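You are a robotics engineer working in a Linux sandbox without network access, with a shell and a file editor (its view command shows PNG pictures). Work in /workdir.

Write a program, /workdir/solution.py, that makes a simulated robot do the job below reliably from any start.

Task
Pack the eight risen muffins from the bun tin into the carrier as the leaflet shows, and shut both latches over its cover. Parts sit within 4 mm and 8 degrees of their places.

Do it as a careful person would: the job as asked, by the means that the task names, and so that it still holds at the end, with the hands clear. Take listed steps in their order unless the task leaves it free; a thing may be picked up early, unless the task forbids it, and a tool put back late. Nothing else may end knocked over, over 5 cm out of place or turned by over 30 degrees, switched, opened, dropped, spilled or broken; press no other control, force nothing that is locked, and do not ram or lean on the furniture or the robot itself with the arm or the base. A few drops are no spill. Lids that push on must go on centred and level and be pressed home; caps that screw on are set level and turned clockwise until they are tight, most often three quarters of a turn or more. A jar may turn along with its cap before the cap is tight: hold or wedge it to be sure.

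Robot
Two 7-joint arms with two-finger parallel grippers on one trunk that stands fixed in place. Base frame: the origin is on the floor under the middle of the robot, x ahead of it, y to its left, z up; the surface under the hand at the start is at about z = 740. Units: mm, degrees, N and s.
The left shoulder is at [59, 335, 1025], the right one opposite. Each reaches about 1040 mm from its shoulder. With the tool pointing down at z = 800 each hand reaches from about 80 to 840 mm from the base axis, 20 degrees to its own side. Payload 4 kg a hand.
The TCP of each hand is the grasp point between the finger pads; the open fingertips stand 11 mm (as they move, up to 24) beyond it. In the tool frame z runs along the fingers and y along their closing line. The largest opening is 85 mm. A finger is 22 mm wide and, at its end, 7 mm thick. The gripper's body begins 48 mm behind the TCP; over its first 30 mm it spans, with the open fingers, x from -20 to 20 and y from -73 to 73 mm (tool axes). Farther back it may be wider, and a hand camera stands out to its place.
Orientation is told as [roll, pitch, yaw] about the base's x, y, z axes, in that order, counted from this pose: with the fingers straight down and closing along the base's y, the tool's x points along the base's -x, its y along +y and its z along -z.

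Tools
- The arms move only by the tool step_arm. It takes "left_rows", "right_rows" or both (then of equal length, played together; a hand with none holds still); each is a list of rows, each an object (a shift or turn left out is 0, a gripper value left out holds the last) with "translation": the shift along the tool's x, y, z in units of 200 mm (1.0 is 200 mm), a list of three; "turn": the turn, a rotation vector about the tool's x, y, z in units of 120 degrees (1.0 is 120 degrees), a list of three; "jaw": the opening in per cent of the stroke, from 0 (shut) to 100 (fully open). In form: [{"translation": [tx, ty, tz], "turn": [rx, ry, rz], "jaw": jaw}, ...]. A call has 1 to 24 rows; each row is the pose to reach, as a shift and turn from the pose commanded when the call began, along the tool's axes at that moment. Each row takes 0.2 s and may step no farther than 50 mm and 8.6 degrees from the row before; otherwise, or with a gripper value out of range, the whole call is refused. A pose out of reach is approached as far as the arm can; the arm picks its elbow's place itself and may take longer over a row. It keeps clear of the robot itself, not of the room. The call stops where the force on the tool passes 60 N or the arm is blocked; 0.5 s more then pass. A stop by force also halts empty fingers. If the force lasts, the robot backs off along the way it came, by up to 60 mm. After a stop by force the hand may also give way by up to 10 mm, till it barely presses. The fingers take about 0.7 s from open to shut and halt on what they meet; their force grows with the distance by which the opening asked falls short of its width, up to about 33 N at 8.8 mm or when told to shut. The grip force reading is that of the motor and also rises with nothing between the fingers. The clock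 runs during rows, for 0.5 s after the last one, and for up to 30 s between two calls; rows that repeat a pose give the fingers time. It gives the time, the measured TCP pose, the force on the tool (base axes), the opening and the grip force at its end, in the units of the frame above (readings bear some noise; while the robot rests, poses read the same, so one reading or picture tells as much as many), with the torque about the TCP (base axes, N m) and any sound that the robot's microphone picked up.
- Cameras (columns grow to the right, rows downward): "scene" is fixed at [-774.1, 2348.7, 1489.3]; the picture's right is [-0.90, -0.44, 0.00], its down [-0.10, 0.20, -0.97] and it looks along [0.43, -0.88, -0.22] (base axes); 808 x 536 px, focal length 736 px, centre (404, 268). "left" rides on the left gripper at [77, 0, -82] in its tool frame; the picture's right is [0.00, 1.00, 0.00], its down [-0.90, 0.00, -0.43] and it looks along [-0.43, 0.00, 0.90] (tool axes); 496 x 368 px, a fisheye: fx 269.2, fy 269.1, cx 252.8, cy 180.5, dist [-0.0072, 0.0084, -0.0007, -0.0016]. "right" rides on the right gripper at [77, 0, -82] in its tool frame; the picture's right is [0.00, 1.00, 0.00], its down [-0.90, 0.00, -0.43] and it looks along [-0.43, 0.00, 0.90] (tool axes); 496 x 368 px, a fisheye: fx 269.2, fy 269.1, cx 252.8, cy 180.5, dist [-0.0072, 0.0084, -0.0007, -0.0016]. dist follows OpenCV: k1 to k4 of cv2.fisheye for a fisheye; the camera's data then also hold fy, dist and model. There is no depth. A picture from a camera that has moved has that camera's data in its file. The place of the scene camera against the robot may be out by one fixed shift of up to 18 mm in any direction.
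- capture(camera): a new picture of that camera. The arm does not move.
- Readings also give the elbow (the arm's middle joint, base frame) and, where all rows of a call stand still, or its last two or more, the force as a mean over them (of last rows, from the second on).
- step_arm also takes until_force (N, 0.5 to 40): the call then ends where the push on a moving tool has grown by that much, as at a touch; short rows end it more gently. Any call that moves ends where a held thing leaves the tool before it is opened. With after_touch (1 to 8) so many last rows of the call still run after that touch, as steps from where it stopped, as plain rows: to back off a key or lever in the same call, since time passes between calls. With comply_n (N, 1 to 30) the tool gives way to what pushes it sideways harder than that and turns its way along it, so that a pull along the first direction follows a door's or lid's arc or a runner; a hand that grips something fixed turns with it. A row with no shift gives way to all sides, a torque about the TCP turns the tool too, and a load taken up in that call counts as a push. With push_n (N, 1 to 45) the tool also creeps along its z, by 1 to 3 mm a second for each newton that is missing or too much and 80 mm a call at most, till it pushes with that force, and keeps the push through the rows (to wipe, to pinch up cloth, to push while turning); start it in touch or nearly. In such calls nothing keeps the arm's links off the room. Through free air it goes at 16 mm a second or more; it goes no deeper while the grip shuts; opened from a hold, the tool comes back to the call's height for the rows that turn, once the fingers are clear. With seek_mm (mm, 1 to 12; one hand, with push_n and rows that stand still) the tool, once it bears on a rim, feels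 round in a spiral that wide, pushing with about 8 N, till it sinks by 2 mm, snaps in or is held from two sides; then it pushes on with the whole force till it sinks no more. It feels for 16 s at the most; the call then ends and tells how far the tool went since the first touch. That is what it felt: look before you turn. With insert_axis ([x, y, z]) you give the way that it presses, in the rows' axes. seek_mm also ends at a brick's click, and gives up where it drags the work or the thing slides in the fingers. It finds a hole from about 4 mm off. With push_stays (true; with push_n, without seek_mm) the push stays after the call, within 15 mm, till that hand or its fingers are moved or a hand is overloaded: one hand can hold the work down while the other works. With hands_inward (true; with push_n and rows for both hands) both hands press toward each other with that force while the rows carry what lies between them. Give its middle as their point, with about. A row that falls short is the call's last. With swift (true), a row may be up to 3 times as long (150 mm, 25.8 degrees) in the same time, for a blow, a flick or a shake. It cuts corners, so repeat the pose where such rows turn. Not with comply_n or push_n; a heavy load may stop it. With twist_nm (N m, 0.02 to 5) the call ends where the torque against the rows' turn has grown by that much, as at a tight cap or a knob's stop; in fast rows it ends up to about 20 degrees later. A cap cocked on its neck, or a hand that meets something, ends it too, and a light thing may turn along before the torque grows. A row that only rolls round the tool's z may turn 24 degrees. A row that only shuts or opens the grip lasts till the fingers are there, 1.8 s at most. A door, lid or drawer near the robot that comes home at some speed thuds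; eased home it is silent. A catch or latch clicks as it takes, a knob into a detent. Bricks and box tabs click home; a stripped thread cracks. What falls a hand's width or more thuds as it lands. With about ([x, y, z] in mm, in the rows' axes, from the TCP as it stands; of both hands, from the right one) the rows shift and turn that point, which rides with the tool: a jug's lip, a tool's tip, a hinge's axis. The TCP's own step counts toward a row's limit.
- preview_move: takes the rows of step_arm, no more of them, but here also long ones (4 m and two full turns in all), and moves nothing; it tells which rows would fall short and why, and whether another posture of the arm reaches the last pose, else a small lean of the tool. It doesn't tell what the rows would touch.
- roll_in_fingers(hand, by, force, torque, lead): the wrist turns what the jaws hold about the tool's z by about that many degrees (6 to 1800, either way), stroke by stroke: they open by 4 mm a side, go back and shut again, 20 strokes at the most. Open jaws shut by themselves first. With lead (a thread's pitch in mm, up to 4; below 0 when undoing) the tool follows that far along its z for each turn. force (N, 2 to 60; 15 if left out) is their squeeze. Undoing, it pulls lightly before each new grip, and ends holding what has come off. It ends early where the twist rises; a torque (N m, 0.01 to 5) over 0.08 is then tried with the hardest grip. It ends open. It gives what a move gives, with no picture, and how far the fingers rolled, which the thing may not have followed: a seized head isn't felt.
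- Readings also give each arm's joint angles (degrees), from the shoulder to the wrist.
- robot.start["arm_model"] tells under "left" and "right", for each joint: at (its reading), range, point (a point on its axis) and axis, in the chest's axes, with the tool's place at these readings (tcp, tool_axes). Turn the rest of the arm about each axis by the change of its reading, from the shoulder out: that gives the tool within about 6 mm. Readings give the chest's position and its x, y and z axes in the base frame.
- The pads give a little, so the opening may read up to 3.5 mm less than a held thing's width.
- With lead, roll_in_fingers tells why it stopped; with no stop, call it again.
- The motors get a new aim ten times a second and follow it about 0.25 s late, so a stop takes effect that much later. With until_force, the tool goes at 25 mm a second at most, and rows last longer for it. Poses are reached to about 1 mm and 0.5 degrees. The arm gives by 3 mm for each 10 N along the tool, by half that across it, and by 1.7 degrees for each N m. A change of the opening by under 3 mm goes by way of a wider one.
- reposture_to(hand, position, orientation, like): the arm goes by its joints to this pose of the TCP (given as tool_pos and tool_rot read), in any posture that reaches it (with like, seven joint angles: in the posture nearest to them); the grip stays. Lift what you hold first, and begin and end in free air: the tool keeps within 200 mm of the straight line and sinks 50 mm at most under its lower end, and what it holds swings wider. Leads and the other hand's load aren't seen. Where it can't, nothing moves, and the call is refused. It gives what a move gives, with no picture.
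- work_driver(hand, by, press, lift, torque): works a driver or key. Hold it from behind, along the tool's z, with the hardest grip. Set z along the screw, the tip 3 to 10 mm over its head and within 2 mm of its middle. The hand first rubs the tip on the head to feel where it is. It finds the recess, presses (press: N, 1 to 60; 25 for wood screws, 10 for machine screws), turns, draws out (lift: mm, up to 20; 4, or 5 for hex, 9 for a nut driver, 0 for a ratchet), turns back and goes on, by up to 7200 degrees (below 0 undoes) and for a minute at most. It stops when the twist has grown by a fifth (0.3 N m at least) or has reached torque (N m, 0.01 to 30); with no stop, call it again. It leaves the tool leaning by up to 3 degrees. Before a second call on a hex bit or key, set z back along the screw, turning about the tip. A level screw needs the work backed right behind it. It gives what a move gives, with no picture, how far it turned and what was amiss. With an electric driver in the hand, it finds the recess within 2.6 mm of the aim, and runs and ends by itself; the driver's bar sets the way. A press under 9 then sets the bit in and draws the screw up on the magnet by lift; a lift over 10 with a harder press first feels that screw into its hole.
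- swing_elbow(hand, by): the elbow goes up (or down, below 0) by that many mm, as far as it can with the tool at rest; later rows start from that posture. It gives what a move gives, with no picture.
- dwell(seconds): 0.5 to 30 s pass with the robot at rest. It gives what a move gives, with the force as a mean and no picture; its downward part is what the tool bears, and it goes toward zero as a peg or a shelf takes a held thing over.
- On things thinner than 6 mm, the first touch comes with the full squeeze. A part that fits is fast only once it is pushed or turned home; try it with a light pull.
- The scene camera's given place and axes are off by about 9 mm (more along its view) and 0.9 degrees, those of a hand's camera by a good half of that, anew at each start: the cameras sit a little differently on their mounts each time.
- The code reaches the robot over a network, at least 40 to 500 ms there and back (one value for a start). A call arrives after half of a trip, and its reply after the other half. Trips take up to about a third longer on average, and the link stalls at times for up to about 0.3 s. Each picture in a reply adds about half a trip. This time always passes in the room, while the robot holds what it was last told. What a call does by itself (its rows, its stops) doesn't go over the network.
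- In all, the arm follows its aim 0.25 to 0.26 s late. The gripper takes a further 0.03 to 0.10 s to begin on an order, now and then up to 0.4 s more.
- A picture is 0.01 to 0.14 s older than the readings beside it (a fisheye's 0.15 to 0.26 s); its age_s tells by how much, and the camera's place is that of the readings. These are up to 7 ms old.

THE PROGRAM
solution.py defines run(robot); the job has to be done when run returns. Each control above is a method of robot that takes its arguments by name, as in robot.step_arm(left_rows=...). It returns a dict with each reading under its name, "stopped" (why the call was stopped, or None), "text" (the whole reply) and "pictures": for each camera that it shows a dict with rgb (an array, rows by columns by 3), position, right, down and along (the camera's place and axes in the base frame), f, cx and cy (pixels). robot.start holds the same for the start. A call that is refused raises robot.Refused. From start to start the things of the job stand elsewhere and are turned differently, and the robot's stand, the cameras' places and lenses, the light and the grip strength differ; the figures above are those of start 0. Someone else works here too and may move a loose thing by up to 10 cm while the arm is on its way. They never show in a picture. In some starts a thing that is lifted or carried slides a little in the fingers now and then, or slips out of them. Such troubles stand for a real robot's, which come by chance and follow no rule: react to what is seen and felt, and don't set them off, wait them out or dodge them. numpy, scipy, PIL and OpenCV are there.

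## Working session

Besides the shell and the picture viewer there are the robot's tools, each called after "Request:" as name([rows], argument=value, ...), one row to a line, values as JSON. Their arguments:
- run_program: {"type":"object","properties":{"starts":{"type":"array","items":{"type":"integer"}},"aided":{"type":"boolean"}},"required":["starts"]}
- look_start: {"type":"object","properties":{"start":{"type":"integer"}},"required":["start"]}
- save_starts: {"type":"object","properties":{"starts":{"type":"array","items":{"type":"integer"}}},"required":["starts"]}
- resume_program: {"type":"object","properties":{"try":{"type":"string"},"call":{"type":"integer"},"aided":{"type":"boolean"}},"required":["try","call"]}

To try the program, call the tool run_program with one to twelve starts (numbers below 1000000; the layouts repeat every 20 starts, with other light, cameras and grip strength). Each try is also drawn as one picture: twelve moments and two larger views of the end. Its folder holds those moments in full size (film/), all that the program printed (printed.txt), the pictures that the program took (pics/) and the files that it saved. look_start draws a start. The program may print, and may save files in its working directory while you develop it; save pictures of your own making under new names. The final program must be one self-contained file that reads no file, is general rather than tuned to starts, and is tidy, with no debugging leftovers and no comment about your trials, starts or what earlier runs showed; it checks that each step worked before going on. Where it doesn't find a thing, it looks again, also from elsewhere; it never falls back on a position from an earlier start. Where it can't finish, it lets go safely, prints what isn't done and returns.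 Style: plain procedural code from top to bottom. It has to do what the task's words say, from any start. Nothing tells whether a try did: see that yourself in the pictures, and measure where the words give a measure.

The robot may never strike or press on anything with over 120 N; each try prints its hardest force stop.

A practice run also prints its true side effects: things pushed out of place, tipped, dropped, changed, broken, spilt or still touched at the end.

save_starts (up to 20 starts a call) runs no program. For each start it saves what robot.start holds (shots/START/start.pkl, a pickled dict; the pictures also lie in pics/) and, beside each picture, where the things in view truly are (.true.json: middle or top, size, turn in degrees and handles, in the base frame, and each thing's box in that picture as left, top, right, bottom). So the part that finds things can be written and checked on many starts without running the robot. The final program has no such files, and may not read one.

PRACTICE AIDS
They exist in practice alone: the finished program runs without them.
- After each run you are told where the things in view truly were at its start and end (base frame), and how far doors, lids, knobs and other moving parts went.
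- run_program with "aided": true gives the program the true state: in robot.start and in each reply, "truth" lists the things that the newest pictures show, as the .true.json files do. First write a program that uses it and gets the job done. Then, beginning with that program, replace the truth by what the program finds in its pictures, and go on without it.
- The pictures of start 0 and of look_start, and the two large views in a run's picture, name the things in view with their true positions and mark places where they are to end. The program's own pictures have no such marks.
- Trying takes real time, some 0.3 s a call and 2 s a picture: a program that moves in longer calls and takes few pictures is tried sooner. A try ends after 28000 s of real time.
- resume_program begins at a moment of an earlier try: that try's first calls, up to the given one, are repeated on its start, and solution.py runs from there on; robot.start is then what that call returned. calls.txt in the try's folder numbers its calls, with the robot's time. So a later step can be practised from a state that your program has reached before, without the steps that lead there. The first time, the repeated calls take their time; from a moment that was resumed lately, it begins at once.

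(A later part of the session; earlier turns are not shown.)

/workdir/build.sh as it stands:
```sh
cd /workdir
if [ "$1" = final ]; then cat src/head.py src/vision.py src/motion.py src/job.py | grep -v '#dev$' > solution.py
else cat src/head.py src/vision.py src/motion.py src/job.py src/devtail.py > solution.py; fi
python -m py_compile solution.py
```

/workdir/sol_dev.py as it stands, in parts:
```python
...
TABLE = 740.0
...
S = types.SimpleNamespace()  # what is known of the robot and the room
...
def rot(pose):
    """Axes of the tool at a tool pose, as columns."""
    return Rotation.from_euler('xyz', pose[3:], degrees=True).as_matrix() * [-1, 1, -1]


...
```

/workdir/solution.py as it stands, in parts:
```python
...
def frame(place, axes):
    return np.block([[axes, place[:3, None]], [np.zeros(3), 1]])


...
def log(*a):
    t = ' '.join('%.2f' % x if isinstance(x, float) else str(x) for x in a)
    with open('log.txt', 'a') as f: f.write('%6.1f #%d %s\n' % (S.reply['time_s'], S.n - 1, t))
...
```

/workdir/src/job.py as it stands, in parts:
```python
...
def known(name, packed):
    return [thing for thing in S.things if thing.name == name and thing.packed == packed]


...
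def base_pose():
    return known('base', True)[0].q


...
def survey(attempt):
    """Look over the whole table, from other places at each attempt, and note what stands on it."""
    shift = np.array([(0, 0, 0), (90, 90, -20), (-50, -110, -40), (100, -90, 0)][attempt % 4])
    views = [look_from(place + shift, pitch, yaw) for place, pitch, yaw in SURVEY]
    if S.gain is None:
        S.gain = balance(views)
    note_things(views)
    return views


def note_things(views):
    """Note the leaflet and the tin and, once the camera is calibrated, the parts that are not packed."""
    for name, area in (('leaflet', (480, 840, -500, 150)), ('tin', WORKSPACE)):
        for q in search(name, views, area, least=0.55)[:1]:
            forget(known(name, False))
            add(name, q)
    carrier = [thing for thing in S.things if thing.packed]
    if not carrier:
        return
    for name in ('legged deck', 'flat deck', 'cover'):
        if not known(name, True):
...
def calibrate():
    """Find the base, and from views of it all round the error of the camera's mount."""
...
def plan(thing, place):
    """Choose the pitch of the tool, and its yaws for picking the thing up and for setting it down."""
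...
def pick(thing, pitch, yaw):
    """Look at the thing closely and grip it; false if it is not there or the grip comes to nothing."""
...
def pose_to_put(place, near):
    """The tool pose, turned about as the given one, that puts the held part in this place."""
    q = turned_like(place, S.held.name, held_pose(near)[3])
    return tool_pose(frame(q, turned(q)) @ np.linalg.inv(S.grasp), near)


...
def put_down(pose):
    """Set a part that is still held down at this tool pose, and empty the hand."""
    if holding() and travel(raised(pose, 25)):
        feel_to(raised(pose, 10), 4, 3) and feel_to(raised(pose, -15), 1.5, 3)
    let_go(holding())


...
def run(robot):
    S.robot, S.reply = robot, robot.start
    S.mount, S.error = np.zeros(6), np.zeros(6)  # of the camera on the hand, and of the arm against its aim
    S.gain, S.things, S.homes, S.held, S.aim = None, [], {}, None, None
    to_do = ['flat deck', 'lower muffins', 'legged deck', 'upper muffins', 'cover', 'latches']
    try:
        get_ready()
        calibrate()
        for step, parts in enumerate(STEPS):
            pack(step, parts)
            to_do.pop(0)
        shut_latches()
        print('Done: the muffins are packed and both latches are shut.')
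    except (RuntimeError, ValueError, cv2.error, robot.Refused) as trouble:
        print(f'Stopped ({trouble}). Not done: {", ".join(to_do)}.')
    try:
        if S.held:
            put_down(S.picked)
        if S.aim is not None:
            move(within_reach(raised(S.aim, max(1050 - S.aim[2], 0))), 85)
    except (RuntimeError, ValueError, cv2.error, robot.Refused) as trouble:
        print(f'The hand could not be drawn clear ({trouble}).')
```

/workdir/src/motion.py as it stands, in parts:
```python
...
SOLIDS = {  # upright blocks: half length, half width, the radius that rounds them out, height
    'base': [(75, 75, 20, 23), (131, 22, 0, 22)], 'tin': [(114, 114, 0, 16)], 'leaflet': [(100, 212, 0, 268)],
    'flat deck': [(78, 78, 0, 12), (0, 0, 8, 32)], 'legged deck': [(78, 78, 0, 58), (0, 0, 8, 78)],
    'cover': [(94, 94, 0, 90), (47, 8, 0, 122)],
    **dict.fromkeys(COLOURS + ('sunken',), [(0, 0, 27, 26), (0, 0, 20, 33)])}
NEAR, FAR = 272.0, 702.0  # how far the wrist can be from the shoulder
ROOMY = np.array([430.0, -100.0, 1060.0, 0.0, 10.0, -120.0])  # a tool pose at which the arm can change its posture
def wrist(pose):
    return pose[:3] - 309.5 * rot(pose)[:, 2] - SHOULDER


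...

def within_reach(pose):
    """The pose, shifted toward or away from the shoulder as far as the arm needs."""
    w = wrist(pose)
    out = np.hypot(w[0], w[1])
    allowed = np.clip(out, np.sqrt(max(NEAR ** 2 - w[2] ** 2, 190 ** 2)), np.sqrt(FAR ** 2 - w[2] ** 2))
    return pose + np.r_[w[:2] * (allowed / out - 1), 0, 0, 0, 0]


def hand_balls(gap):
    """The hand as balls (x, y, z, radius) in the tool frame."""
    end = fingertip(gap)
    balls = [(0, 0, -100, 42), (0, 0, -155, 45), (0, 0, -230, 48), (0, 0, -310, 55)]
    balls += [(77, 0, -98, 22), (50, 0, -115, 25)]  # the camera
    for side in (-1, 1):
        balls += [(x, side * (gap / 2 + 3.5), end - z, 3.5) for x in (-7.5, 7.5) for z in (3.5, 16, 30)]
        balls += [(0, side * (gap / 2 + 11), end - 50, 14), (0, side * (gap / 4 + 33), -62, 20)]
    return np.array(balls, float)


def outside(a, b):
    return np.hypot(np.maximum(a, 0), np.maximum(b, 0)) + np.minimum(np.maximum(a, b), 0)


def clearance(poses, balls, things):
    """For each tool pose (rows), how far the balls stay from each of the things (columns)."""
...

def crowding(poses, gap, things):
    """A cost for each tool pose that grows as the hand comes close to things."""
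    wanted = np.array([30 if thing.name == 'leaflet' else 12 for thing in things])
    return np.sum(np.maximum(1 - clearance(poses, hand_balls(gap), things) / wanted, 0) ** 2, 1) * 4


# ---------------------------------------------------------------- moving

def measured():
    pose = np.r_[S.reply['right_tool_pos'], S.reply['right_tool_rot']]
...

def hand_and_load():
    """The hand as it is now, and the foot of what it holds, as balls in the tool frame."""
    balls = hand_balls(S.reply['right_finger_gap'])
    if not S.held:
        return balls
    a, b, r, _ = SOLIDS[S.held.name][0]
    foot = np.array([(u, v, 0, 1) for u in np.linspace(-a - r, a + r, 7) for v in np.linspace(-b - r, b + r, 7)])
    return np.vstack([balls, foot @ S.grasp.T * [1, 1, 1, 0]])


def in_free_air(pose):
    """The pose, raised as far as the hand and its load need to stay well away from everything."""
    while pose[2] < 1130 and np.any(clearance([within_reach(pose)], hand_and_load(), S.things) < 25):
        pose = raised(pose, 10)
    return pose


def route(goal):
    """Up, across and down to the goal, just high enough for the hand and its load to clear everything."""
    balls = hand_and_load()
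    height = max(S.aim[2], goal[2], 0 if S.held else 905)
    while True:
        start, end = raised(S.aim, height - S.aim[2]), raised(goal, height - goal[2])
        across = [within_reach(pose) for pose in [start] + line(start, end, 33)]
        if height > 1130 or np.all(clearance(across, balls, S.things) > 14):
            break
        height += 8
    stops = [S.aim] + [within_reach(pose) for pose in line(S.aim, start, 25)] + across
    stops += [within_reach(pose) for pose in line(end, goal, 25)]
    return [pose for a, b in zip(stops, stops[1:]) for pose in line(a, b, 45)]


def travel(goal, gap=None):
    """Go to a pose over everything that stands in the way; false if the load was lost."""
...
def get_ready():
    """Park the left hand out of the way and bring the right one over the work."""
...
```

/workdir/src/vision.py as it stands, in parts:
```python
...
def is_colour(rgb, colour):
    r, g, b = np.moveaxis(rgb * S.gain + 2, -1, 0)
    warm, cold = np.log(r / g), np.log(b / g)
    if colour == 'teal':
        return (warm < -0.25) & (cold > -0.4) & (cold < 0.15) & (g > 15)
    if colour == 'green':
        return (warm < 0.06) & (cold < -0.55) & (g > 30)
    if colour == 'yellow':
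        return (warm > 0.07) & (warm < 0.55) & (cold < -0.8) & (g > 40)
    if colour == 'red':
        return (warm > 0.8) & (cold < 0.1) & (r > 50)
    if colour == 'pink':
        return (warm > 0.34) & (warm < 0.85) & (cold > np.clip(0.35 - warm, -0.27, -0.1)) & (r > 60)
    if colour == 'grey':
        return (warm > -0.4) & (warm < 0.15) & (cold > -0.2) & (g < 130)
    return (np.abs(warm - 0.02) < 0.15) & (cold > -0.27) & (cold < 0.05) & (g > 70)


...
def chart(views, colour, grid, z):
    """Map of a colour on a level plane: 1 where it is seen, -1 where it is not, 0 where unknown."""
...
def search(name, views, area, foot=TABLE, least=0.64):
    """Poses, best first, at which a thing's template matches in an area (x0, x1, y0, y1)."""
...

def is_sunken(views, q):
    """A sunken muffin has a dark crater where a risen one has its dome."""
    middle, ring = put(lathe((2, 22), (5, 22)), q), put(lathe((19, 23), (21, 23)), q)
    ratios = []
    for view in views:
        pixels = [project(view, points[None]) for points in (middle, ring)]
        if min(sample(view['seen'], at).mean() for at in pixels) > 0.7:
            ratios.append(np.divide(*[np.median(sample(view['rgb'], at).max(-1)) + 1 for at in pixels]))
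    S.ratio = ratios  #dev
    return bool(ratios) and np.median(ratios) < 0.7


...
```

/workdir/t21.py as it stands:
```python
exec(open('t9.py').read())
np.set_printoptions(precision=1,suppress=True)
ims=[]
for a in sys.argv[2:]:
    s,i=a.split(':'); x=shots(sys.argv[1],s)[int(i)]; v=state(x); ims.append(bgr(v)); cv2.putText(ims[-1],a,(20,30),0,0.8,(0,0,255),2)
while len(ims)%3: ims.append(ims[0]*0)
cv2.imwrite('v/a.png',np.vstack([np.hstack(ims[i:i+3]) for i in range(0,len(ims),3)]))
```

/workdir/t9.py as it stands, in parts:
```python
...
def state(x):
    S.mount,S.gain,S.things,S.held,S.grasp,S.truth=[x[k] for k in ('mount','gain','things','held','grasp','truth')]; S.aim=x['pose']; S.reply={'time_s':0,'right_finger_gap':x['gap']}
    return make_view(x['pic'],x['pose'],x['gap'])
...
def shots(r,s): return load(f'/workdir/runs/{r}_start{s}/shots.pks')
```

```bash
cd /workdir; for s in 256 255; do grep -E "^ *[0-9.]+ #.* stop" runs/040_start$s/log.txt | cut -c1-330; done; python t21.py 040 256:4 256:5 255:4 255:5 247:4 247:5
```

```text
 107.0 #9 stop: straighten refused [212.  403.9 905.    0.   15.  -90. ] [ -95.  -62. -141.   38.  -41.   74.   28.  107.]
 163.4 #9 stop: straighten refused [266.8 335.5 905.    0.    5.  -90. ] [ -97.  -64. -128.   36.  -48.   88.   35.  163.]
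 216.6 #9 stop: straighten refused [236.1 251.4 905.    0.    0.  -90. ] [ -90.  -54. -132.   60.  -37.   81.   40.  217.]
 304.1 #9 stop: straighten refused [ 640.2  390.   905.    -0.    50.  -120. ] [-126.  -69. -151.   37.  -60.   35.   43.  304.]
 508.0 #9 stop stopped in row 11 (right hand): the force on the tool passed its limit at 68 N (the readings are from after the stop); the commanded pose is now the measured one [ 286.2 -727.7 1098.9    4.5   -0.1 -224.4] [-73.5, 21.0, -24.7, 73.0, 13.1, 87.5, 5.4] aim [ 306.  -842.2  905.     0.     0.  -225. ] start [ 340.8 -54
 513.2 #9 stop stopped in row 5 (right hand): the force on the tool passed its limit at 67 N (the readings are from after the stop); the commanded pose is now the measured one [ 279.1 -731.6 1145.     6.4    0.  -222.1] [-67.5, 19.5, -16.2, 65.6, 11.7, 94.4, 11.2] aim [ 306.  -842.2  905.     0.     0.  -225. ] start [ 286.2 -72
 529.6 #9 stop stopped in row 24 (right hand): the force on the tool passed its limit at 76 N (the readings are from after the stop); the commanded pose is now the measured one [ 325.4 -738.1 1059.7    5.4    4.3 -214.4] [-65.2, 21.1, -15.4, 79.1, 9.8, 74.9, 14.3] aim [ 311.4 -809.9 1060.     0.     0.4 -220.4] start [ 430. -100
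 544.5 #9 stop stopped in row 24 (right hand): the force on the tool passed its limit at 81 N (the readings are from after the stop); the commanded pose is now the measured one [ 325.  -736.7 1059.7    4.8    3.3 -213.6] [-63.7, 21.4, -13.2, 78.2, 8.5, 76.3, 16.3] aim [ 311.4 -809.9 1060.     0.     0.4 -220.4] start [ 430. -100
 564.5 #9 stop stopped in row 14 (right hand): the force on the tool passed its limit at 60 N (the readings are from after the stop); the commanded pose is now the measured one [ 521.5 -743.4 1093.2    2.8   10.2 -221.4] [-50.3, 39.1, -25.7, 45.7, 20.4, 88.2, -9.4] aim [ 598.1 -837.   905.     0.    15.  -210. ] start [ 340.8 -5
 571.8 #9 stop stopped in row 9 (right hand): the force on the tool passed its limit at 60 N (the readings are from after the stop); the commanded pose is now the measured one [ 518.9 -736.9 1131.7    1.9   11.4 -212.7] [-38.1, 35.4, 9.2, 42.4, -5.9, 91.0, 11.5] aim [ 598.1 -837.   905.     0.    15.  -210. ] start [ 521.5 -743.
 589.8 #9 stop stopped in row 24 (right hand): the arm was blocked (hand on something outside); the commanded pose is now the measured one [ 583.6 -732.4 1066.    -1.1   13.  -207.9] [-44.4, 42.6, -14.3, 42.5, 7.0, 82.9, 7.0] aim [ 578.7 -793.6 1060.     0.    14.8 -206.1] start [ 430. -100. 1060.    0.   10. -120.] time_s: 589.
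 605.4 #9 stop stopped in row 24 (right hand): the arm was blocked (hand on something outside); the commanded pose is now the measured one [ 583.5 -732.2 1066.8   -1.2   12.9 -207.7] [-44.5, 42.7, -14.6, 42.3, 7.2, 83.2, 7.1] aim [ 578.7 -793.6 1060.     0.    14.8 -206.1] start [ 430. -100. 1060.    0.   10. -120.] time_s: 605.
  90.1 #9 stop: straighten refused [212.5 391.5 905.    0.   15.  -90. ] [ -94.  -59. -143.   43.  -39.   71.   30.   90.]
 139.4 #9 stop: straighten refused [277.  332.1 905.    0.    5.  -90. ] [ -98.  -63. -130.   37.  -46.   87.   36.  139.]
 186.6 #9 stop: straighten refused [223.8 260.  905.    0.    0.  -90. ] [ -90.  -53. -135.   58.  -35.   80.   37.  187.]
 328.0 #9 stop: straighten refused [211.3  92.5 905.    0.    0.  -90. ] [ -80.  -36. -128.   97.  -31.   63.   51.  328.]
 441.7 #9 stop stopped in row 16 (right hand): the force on the tool passed its limit at 62 N (the readings are from after the stop); the commanded pose is now the measured one [ 310.6 -785.5 1068.6    3.5    4.2 -222.6] [-89.0, 34.9, -56.4, 68.7, 32.3, 86.3, -4.8] aim [ 301.1 -844.9  905.     0.     0.  -225. ] start [ 430.8 -4
 447.2 #9 stop stopped in row 5 (right hand): the force on the tool passed its limit at 66 N (the readings are from after the stop); the commanded pose is now the measured one [ 305.  -789.1 1113.6    6.1    5.7 -221.5] [-66.4, 23.9, -11.4, 64.8, 9.1, 84.7, 14.1] aim [ 301.1 -844.9  905.     0.     0.  -225. ] start [ 310.6 -785
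 463.9 #9 stop stopped in row 2 (right hand): the force on the tool passed its limit at 75 N (the readings are from after the stop); the commanded pose is now the measured one [ 306.8 -785.1 1061.5    7.6    1.  -216.8] [-62.7, 26.3, -8.7, 70.2, 10.9, 80.6, 16.8] aim [ 301.1 -844.9  905.     0.     0.  -225. ] start [ 306.7 -812
 479.1 #9 stop stopped in row 24 (right hand): the force on the tool passed its limit at 60 N (the readings are from after the stop); the commanded pose is now the measured one [ 307.3 -788.7 1058.     6.8    2.6 -216.7] [-62.1, 25.8, -5.7, 71.4, 8.1, 78.1, 18.8] aim [ 306.7 -812.5 1060.     0.     0.4 -220.4] start [ 430. -100.
 499.0 #9 stop stopped in row 20 (right hand): the force on the tool passed its limit at 60 N (the readings are from after the stop); the commanded pose is now the measured one [ 588.  -787.2 1008.7    3.5   12.2 -210.6] [-47.0, 50.4, -22.0, 39.1, 19.7, 80.2, 2.3] aim [ 597.9 -822.6  905.     0.    10.  -210. ] start [ 340.8 -54
 505.7 #9 stop stopped in row 8 (right hand): the force on the tool passed its limit at 60 N (the readings are from after the stop); the commanded pose is now the measured one [ 577.4 -785.4 1024.     2.    11.7 -210.1] [-37.5, 47.9, 13.1, 38.8, -11.0, 82.2, 15.5] aim [ 597.9 -822.6  905.     0.    10.  -210. ] start [ 583.  -78
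 522.5 #9 stop stopped in row 6 (right hand): the force on the tool passed its limit at 60 N (the readings are from after the stop); the commanded pose is now the measured one [ 585.4 -787.6 1011.1    3.5   12.2 -211.3] [-44.2, 49.2, -11.9, 39.4, 11.4, 79.6, 4.8] aim [ 597.9 -822.6  905.     0.    10.  -210. ] start [ 565.  -768
 538.0 #9 stop stopped in row 5 (right hand): the force on the tool passed its limit at 60 N (the readings are from after the stop); the commanded pose is now the measured one [ 580.  -786.3 1021.1    2.5   12.  -211. ] [-45.2, 48.7, -13.0, 38.6, 11.0, 81.2, 5.9] aim [ 597.9 -822.6  905.     0.    10.  -210. ] start [ 565.  -768
```

View /workdir/v/a.png

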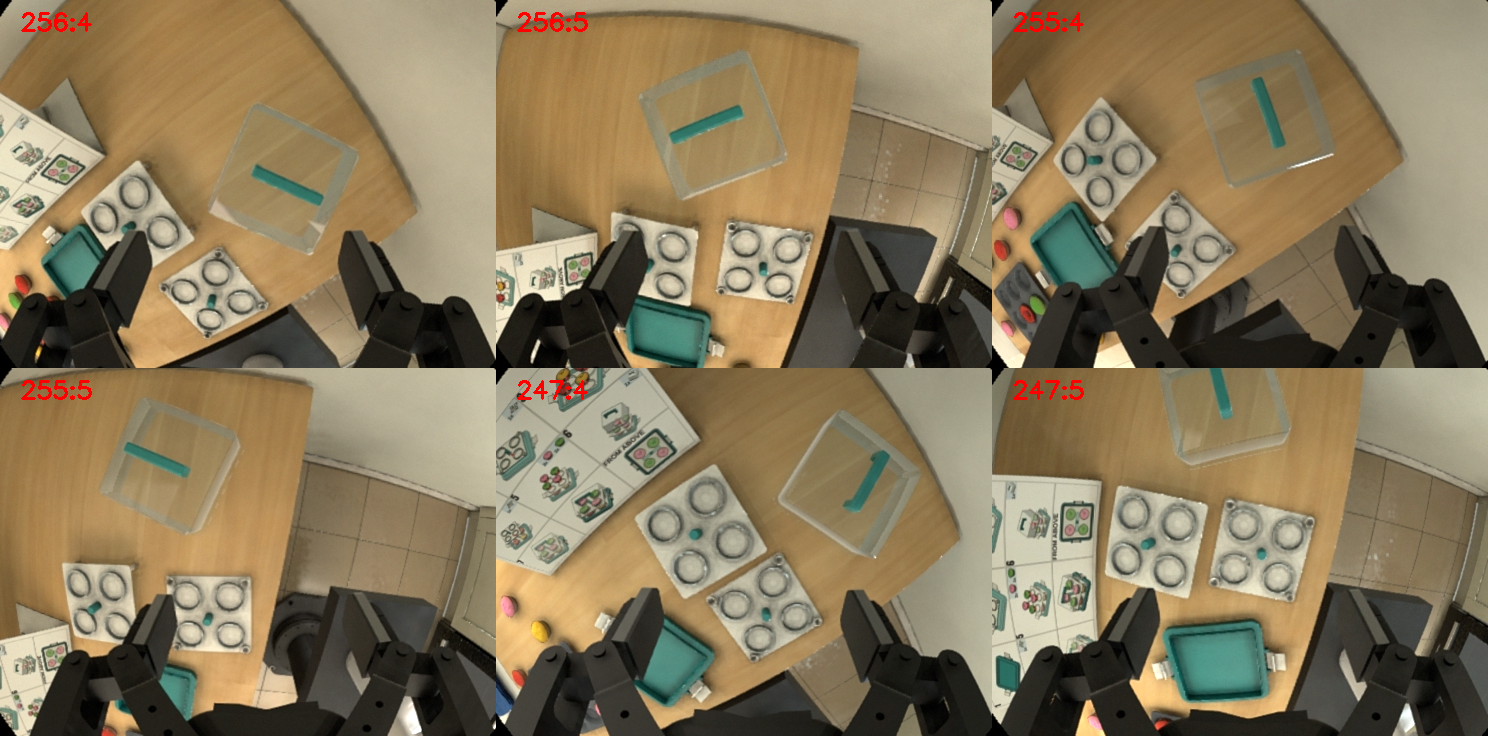

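```bash
cd /workdir; python - <<'EOF'
p='src/vision.py'; s=open(p).read()
a="    if colour == 'grey':\n"
b="    if colour == 'wood':\n        return (warm > 0.12) & (warm < 0.45) & (cold > -0.75) & (cold < -0.27)\n"+a
s=s.replace(a,b,1)
a="def is_sunken(views, q):"
b='''def table_end(views):
    """The y at which the table ends on the right, against the wall."""
    ys = np.arange(-1200, -500, 5)
    wood = chart(views, 'wood', np.stack(np.meshgrid(np.arange(300, 800, 10), ys), -1), TABLE)
    return ys[np.cumsum(wood.mean(1)).argmin()]


'''+a
s=s.replace(a,b,1); open(p,'w').write(s)
EOF
sh build.sh; cat > t38.py <<'EOF'
exec(open('t9.py').read())
import glob,re
for d in sorted(glob.glob('runs/03[134]_start*')+glob.glob('runs/040_start*')):
    r,s=re.search(r'(\d+)_start(\d+)',d).groups(); X=shots(r,s)
    V=[state(x) for x in X[:6]]; S.gain=X[7]['gain']; S.mount=np.zeros(6)
    w=table_end(V)
    tin=[t for t in X[-1]['things'] if t.name=='tin'][0].q
    m=[]
    for x in X:
        b=hand_balls(85); m.append(np.min(x['pose'][1]+b[:,:3]@rot(x['pose'])[1]-b[:,3])-w)
    print(r,s,int(s)%20,'wall',w,'tin',tin[:2],'diff',w-tin[1],'margin %.0f at %d'%(min(m),np.argmin(m)))
EOF
python t38.py
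```

```text
031 223 3 wall -835 tin [370. 115.] diff -950.0 margin 75 at 59
031 224 4 wall -850 tin [370. 115.] diff -965.0 margin 65 at 59
031 225 5 wall -895 tin [420.  65.] diff -960.0 margin 51 at 58
031 226 6 wall -890 tin [370.  65.] diff -955.0 margin 67 at 68
031 227 7 wall -940 tin [370.  15.] diff -955.0 margin 74 at 69
031 228 8 wall -795 tin [420. 165.] diff -960.0 margin 20 at 69
031 229 9 wall -840 tin [370. 115.] diff -955.0 margin 103 at 59
031 230 10 wall -845 tin [420. 115.] diff -960.0 margin 82 at 59
031 231 11 wall -785 tin [420. 165.] diff -950.0 margin 53 at 70
031 232 12 wall -950 tin [470.  15.] diff -965.0 margin 88 at 59
031 233 13 wall -800 tin [370. 165.] diff -965.0 margin 87 at 59
031 234 14 wall -940 tin [420.  15.] diff -955.0 margin 117 at 59
033 202 2 wall -885 tin [420.  65.] diff -950.0 margin 62 at 147
033 204 4 wall -850 tin [370. 115.] diff -965.0 margin 65 at 143
033 211 11 wall -790 tin [420. 165.] diff -955.0 margin 63 at 78
033 235 15 wall -840 tin [470. 115.] diff -955.0 margin 61 at 129
033 238 18 wall -940 tin [420.  15.] diff -955.0 margin 128 at 216
033 239 19 wall -935 tin [370.  15.] diff -950.0 margin 38 at 116
034 240 0 wall -825 tin [370. 115.] diff -940.0 margin 28 at 88
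034 241 1 wall -890 tin [420.  65.] diff -955.0 margin 28 at 59
034 242 2 wall -880 tin [420.  65.] diff -945.0 margin 57 at 59
034 243 3 wall -840 tin [370. 115.] diff -955.0 margin 81 at 63
034 244 4 wall -860 tin [370. 115.] diff -975.0 margin 76 at 71
034 245 5 wall -885 tin [420.  65.] diff -950.0 margin 41 at 58
034 246 6 wall -890 tin [370.  65.] diff -955.0 margin 67 at 58
034 247 7 wall -950 tin [370.  15.] diff -965.0 margin 83 at 61
034 248 8 wall -790 tin [420. 165.] diff -955.0 margin 14 at 59
034 249 9 wall -835 tin [370. 115.] diff -950.0 margin 98 at 59
034 250 10 wall -845 tin [420. 115.] diff -960.0 margin 81 at 59
034 251 11 wall -795 tin [420. 165.] diff -960.0 margin 77 at 59
040 247 7 wall -950 tin [375.  10.] diff -960.0 margin 332 at 5
040 255 15 wall -830 tin [465. 110.] diff -940.0 margin 212 at 5
040 256 16 wall -795 tin [370. 170.] diff -965.0 margin 177 at 5
```

```bash
cd /workdir; python - <<'EOF'
p='src/motion.py'; s=open(p).read()
a=s[s.index("def within_reach(pose):"):s.index("def hand_balls(gap):")]
s=s.replace(a,'')
hl=s[s.index("def hand_and_load():"):s.index("def in_free_air(pose):")]
s=s.replace(hl,'')
hl='''def hand_and_load(gap):
    """The hand, and the foot of what it holds, as balls in the tool frame."""
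    if not S.held:
        return hand_balls(gap)
    a, b, r, _ = SOLIDS[S.held.name][0]
    foot = np.array([(u, v, 0, 1) for u in np.linspace(-a - r, a + r, 7) for v in np.linspace(-b - r, b + r, 7)])
    return np.vstack([hand_balls(gap), foot @ S.grasp.T * [1, 1, 1, 0]])


def from_wall(pose, balls):
    return np.min(pose[1] + balls[:, :3] @ rot(pose)[1] - balls[:, 3]) - S.wall


def within_reach(pose):
    """The pose, shifted toward or away from the shoulder as far as the arm needs, and kept off the wall."""
    w = wrist(pose)
    out = np.hypot(w[0], w[1])
    allowed = np.clip(out, np.sqrt(max(NEAR ** 2 - w[2] ** 2, 190 ** 2)), np.sqrt(FAR ** 2 - w[2] ** 2))
    pose = pose + np.r_[w[:2] * (allowed / out - 1), 0, 0, 0, 0]
    return pose + [0, max(35 - from_wall(pose, hand_and_load(85)), 0), 0, 0, 0, 0]


'''
s=s.replace("def outside(a, b):",hl+"def outside(a, b):")
a=s[s.index("def crowding("):s.index("# ---------------------------------------------------------------- moving")]
b='''def crowding(poses, gap, things):
    """A cost for each tool pose that grows as the hand comes close to things or to the wall."""
    balls = hand_balls(gap)
    gaps = np.c_[clearance(poses, balls, things), [from_wall(pose, balls) for pose in poses]]
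    wanted = np.array([30 if thing.name == 'leaflet' else 12 for thing in things] + [35])
    return np.sum(np.maximum(1 - gaps / wanted, 0) ** 2, 1) * 4


'''
s=s.replace(a,b)
a="    while pose[2] < 1130 and np.any(clearance([within_reach(pose)], hand_and_load(), S.things) < 25):"
b="    balls = hand_and_load(S.reply['right_finger_gap'])\n    while pose[2] < 1130 and np.any(clearance([within_reach(pose)], balls, S.things) < 25):"
assert a in s; s=s.replace(a,b)
a="    balls = hand_and_load()\n"; assert a in s
s=s.replace(a,"    balls = hand_and_load(S.reply['right_finger_gap'])\n")
open(p,'w').write(s)
p='src/job.py'; s=open(p).read()
a="    note_things(views)\n    return views\n"; assert a in s
s=s.replace(a,"    note_things(views)\n    travel(ROOMY)\n    return views\n")
a='''    """Note the leaflet and the tin and, once the camera is calibrated, the parts that are not packed."""\n'''; assert a in s
s=s.replace(a,'''    """Note the wall, the leaflet and the tin and, once the camera is calibrated, the parts that are not packed."""\n    S.wall = table_end(views)\n    log('wall', S.wall)  #dev\n''')
a="    S.gain, S.things, S.homes, S.held, S.aim = None, [], {}, None, None\n"; assert a in s
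s=s.replace(a,"    S.gain, S.wall, S.things, S.homes, S.held, S.aim = None, -np.inf, [], {}, None, None\n")
open(p,'w').write(s)
EOF
sed -n '/^def within_reach/,/^def outside/p;/^def in_free_air/,/^def holding/p' src/motion.py
cat > src/stress2.py <<'EOF'

def run(robot):
    S.robot, S.reply = robot, robot.start
    S.mount, S.error = np.zeros(6), np.zeros(6)
    S.gain, S.wall, S.things, S.homes, S.held, S.aim = None, -np.inf, [], {}, None, None
    get_ready(); calibrate()
    rng = np.random.default_rng(int(abs(base_pose()[0]) * 100))
    print('wall', S.wall)
    for k in range(5):
        # set the cover down close to the wall, at a new turn, then find it and pick it up again
        thing = known('cover', False)[0]
        yaw = [0, 90, 20, 60, 135][k] + rng.uniform(-5, 5)
        half = 94 * (abs(np.cos(np.radians(yaw))) + abs(np.sin(np.radians(yaw))))
        place = np.array([rng.uniform(350, 520), S.wall + half + 14, TABLE, yaw, 0, 0])
        pitch, pick_yaw, end_yaw = plan(thing, place)
        ok = pick(thing, pitch, pick_yaw)
        if S.held: put_down(pose_to_put(place, np.r_[place[:3], 0, pitch, end_yaw]))
        survey(k + 1)
        print(k, ok, pitch, int(pick_yaw), int(end_yaw), place[:4], known('cover', False)[0].q, S.wall)
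    thing = known('cover', False)[0]; place = np.array([430, S.wall + 200, TABLE, 30, 0, 0])
    pitch, pick_yaw, end_yaw = plan(thing, place); print(pick(thing, pitch, pick_yaw)); put_down(pose_to_put(place, np.r_[place[:3], 0, pitch, end_yaw]))
EOF
sh build.sh; cat src/stress2.py >> solution.py
```

```text
def within_reach(pose):
    """The pose, shifted toward or away from the shoulder as far as the arm needs, and kept off the wall."""
    w = wrist(pose)
    out = np.hypot(w[0], w[1])
    allowed = np.clip(out, np.sqrt(max(NEAR ** 2 - w[2] ** 2, 190 ** 2)), np.sqrt(FAR ** 2 - w[2] ** 2))
    pose = pose + np.r_[w[:2] * (allowed / out - 1), 0, 0, 0, 0]
    return pose + [0, max(35 - from_wall(pose, hand_and_load(85)), 0), 0, 0, 0, 0]


def outside(a, b):
def in_free_air(pose):
    """The pose, raised as far as the hand and its load need to stay well away from everything."""
    balls = hand_and_load(S.reply['right_finger_gap'])
    while pose[2] < 1130 and np.any(clearance([within_reach(pose)], balls, S.things) < 25):
        pose = raised(pose, 10)
    return pose


def route(goal):
    """Up, across and down to the goal, just high enough for the hand and its load to clear everything."""
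    balls = hand_and_load(S.reply['right_finger_gap'])
    height = max(S.aim[2], goal[2], 0 if S.held else 905)
    while True:
        start, end = raised(S.aim, height - S.aim[2]), raised(goal, height - goal[2])
        across = [within_reach(pose) for pose in [start] + line(start, end, 33)]
        if height > 1130 or np.all(clearance(across, balls, S.things) > 14):
            break
        height += 8
    stops = [S.aim] + [within_reach(pose) for pose in line(S.aim, start, 25)] + across
    stops += [within_reach(pose) for pose in line(end, goal, 25)]
    return [pose for a, b in zip(stops, stops[1:]) for pose in line(a, b, 45)]


def travel(goal, gap=None):
    """Go to a pose over everything that stands in the way; false if the load was lost."""
    for attempt in range(4):
        way = route(goal)
        arrived = follow(way + way[-1:] * (2 if S.held else 0), gap)
        if S.held and not holding():
            return False
        if arrived and (S.held or straighten() or attempt):
            return True
        move(within_reach(raised(S.aim, 40)))
        if arrived or attempt or not straighten():
            follow(route(ROOMY))
            straighten()
    raise RuntimeError('the arm cannot get through')


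def holding():
```

Request:
run_program(starts=[248,253,259], aided=true)

```text
start 248: the program ran to its end; ended at 511 s after 243 calls; force stops 0; side effects: none; picture: runs/041_start248/film.png
truly, at the start (base frame, mm): carrier base middle [490.0, -117.0, 751.0], turned -96.0 degrees; flat deck middle [353.0, -359.0, 756.0], turned -9.0 degrees; legged deck middle [560.0, -353.0, 779.0], turned -102.0 degrees; small red muffin middle [347.0, 165.0, 759.0], turned -35.0 degrees; small yellow muffin middle [549.0, 329.0, 756.0], turned -145.0 degrees; small red muffin middle [316.0, -23.0, 756.0], turned -173.0 degrees; small yellow muffin middle [493.0, 165.0, 759.0], turned 106.0 degrees; small green muffin middle [347.0, 238.0, 759.0], turned -7.0 degrees; small pink muffin middle [327.0, 346.0, 756.0], turned 22.0 degrees; small green muffin middle [420.0, 92.0, 759.0], turned 125.0 degrees; small pink muffin middle [674.0, 183.0, 756.0], turned 159.0 degrees; carrier cover middle [503.0, -636.0, 801.0], turned -165.0 degrees; carrier right latch middle [479.0, -231.0, 755.0], turned to 65.0 degrees (shut 0.0, open 65.0); carrier left latch middle [501.0, -3.0, 755.0], turned to 65.0 degrees (shut 0.0, open 65.0); sunken muffin middle [420.0, 165.0, 755.0], turned 12.0 degrees; bun tin middle [420.0, 165.0, 748.0], turned -90.0 degrees
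truly, at the end (base frame, mm): carrier base middle [490.0, -117.0, 751.0], turned -96.0 degrees; flat deck middle [353.0, -359.0, 756.0], turned -9.0 degrees; legged deck middle [560.0, -353.0, 779.0], turned -102.0 degrees; small red muffin middle [347.0, 165.0, 759.0], turned -35.0 degrees; small yellow muffin middle [549.0, 329.0, 756.0], turned -145.0 degrees; small red muffin middle [316.0, -23.0, 756.0], turned -173.0 degrees; small yellow muffin middle [493.0, 165.0, 759.0], turned 106.0 degrees; small green muffin middle [347.0, 238.0, 759.0], turned -7.0 degrees; small pink muffin middle [327.0, 346.0, 756.0], turned 22.0 degrees; small green muffin middle [420.0, 92.0, 759.0], turned 125.0 degrees; small pink muffin middle [674.0, 183.0, 756.0], turned 159.0 degrees; carrier cover middle [429.0, -590.0, 801.0], turned -150.0 degrees; carrier right latch middle [479.0, -231.0, 755.0], turned to 65.0 degrees (shut 0.0, open 65.0); folded blue t-shirt middle [592.0, 571.0, 771.0], turned -89.0 degrees
truly, parts that move: carrier right latch turns from 0 (shut) to 65 (open) degrees: 65 at the start, 65 to 65 on the way, 65 at the end; carrier left latch turns from 0 (shut) to 65 (open) degrees: 65 at the start, 65 to 65 on the way, 65 at the end
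wall -790
0 True 0 -164 -181 [ 390.7 -679.4  740.    -1.6] [ 392.3 -678.5  740.    -1.6    0.     0. ] -790
1 True 0 -181 -89 [ 424.3 -681.4  740.    90.3] [ 425.3 -682.9  740.    90.7    0.     0. ] -795
2 True 0 -89 -161 [ 372.8 -662.   740.    18.5] [ 373.1 -662.1  740.    18.2    0.     0. ] -795
3 True 0 -161 -119 [ 461.6 -652.9  740.    60.4] [ 461.2 -654.3  740.    60.6    0.     0. ] -790
4 True 0 -119 -228 [ 398.8 -643.4  740.   131.2] [ 399.1 -643.8  740.   131.2    0.     0. ] -790
True

start 253: the program ran to its end; ended at 569 s after 240 calls; force stops 0; side effects: none; picture: runs/041_start253/film.png
truly, at the start (base frame, mm): carrier base middle [443.0, -123.0, 751.0], turned -103.0 degrees; flat deck middle [299.0, -363.0, 756.0], turned -89.0 degrees; legged deck middle [505.0, -403.0, 779.0], turned -10.0 degrees; small red muffin middle [297.0, 165.0, 759.0], turned -35.0 degrees; small yellow muffin middle [278.0, 20.0, 756.0], turned -89.0 degrees; small red muffin middle [577.0, 201.0, 756.0], turned 4.0 degrees; small yellow muffin middle [530.0, 58.0, 756.0], turned -55.0 degrees; small green muffin middle [352.0, 335.0, 756.0], turned 178.0 degrees; small pink muffin middle [271.0, -57.0, 756.0], turned 171.0 degrees; small green muffin middle [370.0, 92.0, 759.0], turned 125.0 degrees; small pink muffin middle [529.0, 325.0, 756.0], turned -152.0 degrees; carrier cover middle [375.0, -637.0, 801.0], turned -108.0 degrees; sunken muffin middle [370.0, 165.0, 755.0], turned 12.0 degrees; carrier right latch middle [418.0, -235.0, 755.0], turned to 65.0 degrees (shut 0.0, open 65.0); bun tin middle [370.0, 165.0, 748.0], turned -90.0 degrees; carrier left latch middle [469.0, -11.0, 755.0], turned to 65.0 degrees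 (shut 0.0, open 65.0)
truly, at the end (base frame, mm): carrier base middle [443.0, -123.0, 751.0], turned -103.0 degrees; flat deck middle [299.0, -363.0, 756.0], turned -89.0 degrees; legged deck middle [512.0, -381.0, 779.0], turned -8.0 degrees; small red muffin middle [297.0, 165.0, 759.0], turned -35.0 degrees; small yellow muffin middle [278.0, 20.0, 756.0], turned -89.0 degrees; small red muffin middle [577.0, 201.0, 756.0], turned 4.0 degrees; small yellow muffin middle [530.0, 58.0, 756.0], turned -55.0 degrees; small green muffin middle [352.0, 335.0, 756.0], turned 178.0 degrees; small pink muffin middle [271.0, -57.0, 756.0], turned 171.0 degrees; small green muffin middle [370.0, 92.0, 759.0], turned 125.0 degrees; small pink muffin middle [529.0, 325.0, 756.0], turned -152.0 degrees; carrier cover middle [442.0, -580.0, 826.0], turned -149.0 degrees; carrier right latch middle [418.0, -235.0, 755.0], turned to 65.0 degrees (shut 0.0, open 65.0); folded blue t-shirt middle [542.0, 571.0, 771.0], turned -89.0 degrees; folded navy t-shirt middle [545.0, 575.0, 750.0], turned -91.0 degrees
truly, parts that move: carrier right latch turns from 0 (shut) to 65 (open) degrees: 65 at the start, 65 to 65 on the way, 65 at the end; carrier left latch turns from 0 (shut) to 65 (open) degrees: 65 at the start, 65 to 65 on the way, 65 at the end
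wall -790
0 True 0 -107 -178 [ 516.5 -679.7  740.     1.4] [ 517.  -679.9  740.     1.3    0.     0. ] -790
1 True 0 -178 -93 [ 444.  -676.4  740.    86.4] [ 444.6 -677.1  740.    86.6    0.     0. ] -790
2 True 0 -93 -159 [ 483.  -654.9  740.    20.6] [ 484.  -655.4  740.    20.6    0.     0. ] -790
3 True 0 -159 -118 [ 446.4 -648.3  740.    61.1] [ 446.1 -648.4  740.    61.3    0.     0. ] -790
4 True 0 -118 -228 [ 405.9 -643.4  740.   131.1] [ 406.5 -643.9  740.   131.1    0.     0. ] -790
True

start 259: the program ran to its end; ended at 529 s after 249 calls; force stops 0; side effects: none; picture: runs/041_start259/film.png
truly, at the start (base frame, mm): carrier base middle [439.0, -279.0, 751.0], turned -10.0 degrees; flat deck middle [307.0, -512.0, 756.0], turned -93.0 degrees; legged deck middle [507.0, -502.0, 779.0], turned -80.0 degrees; small red muffin middle [297.0, 15.0, 759.0], turned -35.0 degrees; small yellow muffin middle [550.0, -71.0, 756.0], turned -68.0 degrees; small red muffin middle [443.0, -58.0, 759.0], turned 31.0 degrees; small yellow muffin middle [443.0, 15.0, 759.0], turned 106.0 degrees; small green muffin middle [376.0, 181.0, 756.0], turned 13.0 degrees; small pink muffin middle [261.0, -167.0, 756.0], turned 103.0 degrees; small green muffin middle [370.0, -58.0, 759.0], turned 125.0 degrees; small pink muffin middle [613.0, 87.0, 756.0], turned -47.0 degrees; carrier cover middle [432.0, -764.0, 801.0], turned 156.0 degrees; carrier right latch middle [551.0, -300.0, 755.0], turned to 65.0 degrees (shut 0.0, open 65.0); carrier leaflet middle [715.0, -273.0, 873.0], turned -90.0 degrees; sunken muffin middle [370.0, 15.0, 755.0], turned 12.0 degrees; bun tin middle [370.0, 15.0, 748.0], turned -90.0 degrees
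truly, at the end (base frame, mm): carrier base middle [439.0, -279.0, 751.0], turned -10.0 degrees; flat deck middle [307.0, -512.0, 756.0], turned -93.0 degrees; legged deck middle [507.0, -502.0, 779.0], turned -80.0 degrees; small red muffin middle [297.0, 15.0, 759.0], turned -35.0 degrees; small yellow muffin middle [550.0, -71.0, 756.0], turned -68.0 degrees; small red muffin middle [443.0, -58.0, 759.0], turned 31.0 degrees; small yellow muffin middle [443.0, 15.0, 759.0], turned 106.0 degrees; small green muffin middle [376.0, 181.0, 756.0], turned 13.0 degrees; small pink muffin middle [261.0, -167.0, 756.0], turned 103.0 degrees; small green muffin middle [370.0, -58.0, 759.0], turned 125.0 degrees; small pink muffin middle [613.0, 87.0, 756.0], turned -47.0 degrees; carrier cover middle [430.0, -740.0, 801.0], turned -150.0 degrees; folded blue t-shirt middle [542.0, 421.0, 771.0], turned -89.0 degrees
truly, parts that move: carrier right latch turns from 0 (shut) to 65 (open) degrees: 65 at the start, 65 to 65 on the way, 65 at the end; carrier left latch turns from 0 (shut) to 65 (open) degrees: 65 at the start, 65 to 65 on the way, 65 at the end
wall -940
0 True 0 -203 -181 [ 360.9 -829.4  740.    -1.6] [ 361.  -829.3  740.3  178.3    0.     0.1] -940
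1 True 0 -181 -90 [ 413.6 -831.3  740.    89.6] [ 413.8 -832.7  740.    89.5    0.     0. ] -920
2 True 0 -90 -159 [ 396.6 -785.5  740.    20. ] [ 396.8 -786.3  740.    19.8    0.     0. ] -940
3 True 0 -160 -122 [ 406.  -796.   740.    57.1] [ 407.  -796.5  740.    57.6    0.     0. ] -940
4 True 0 -122 -227 [ 370.7 -793.2  740.   132.8] [ 371.4 -792.4  740.   132.8    0.     0. ] -940
True
```

```bash
cd /workdir; sh build.sh final; awk 'length>120{print FILENAME": "FNR": "length}' solution.py; python lint.py; grep -c "#dev\|log('" solution.py; cp solution.py final_042.py; md5sum solution.py
```

```text
unused function run
undefined set()
set()
0
162450cc0246ad28b55d1fd8dab02f89  solution.py
```

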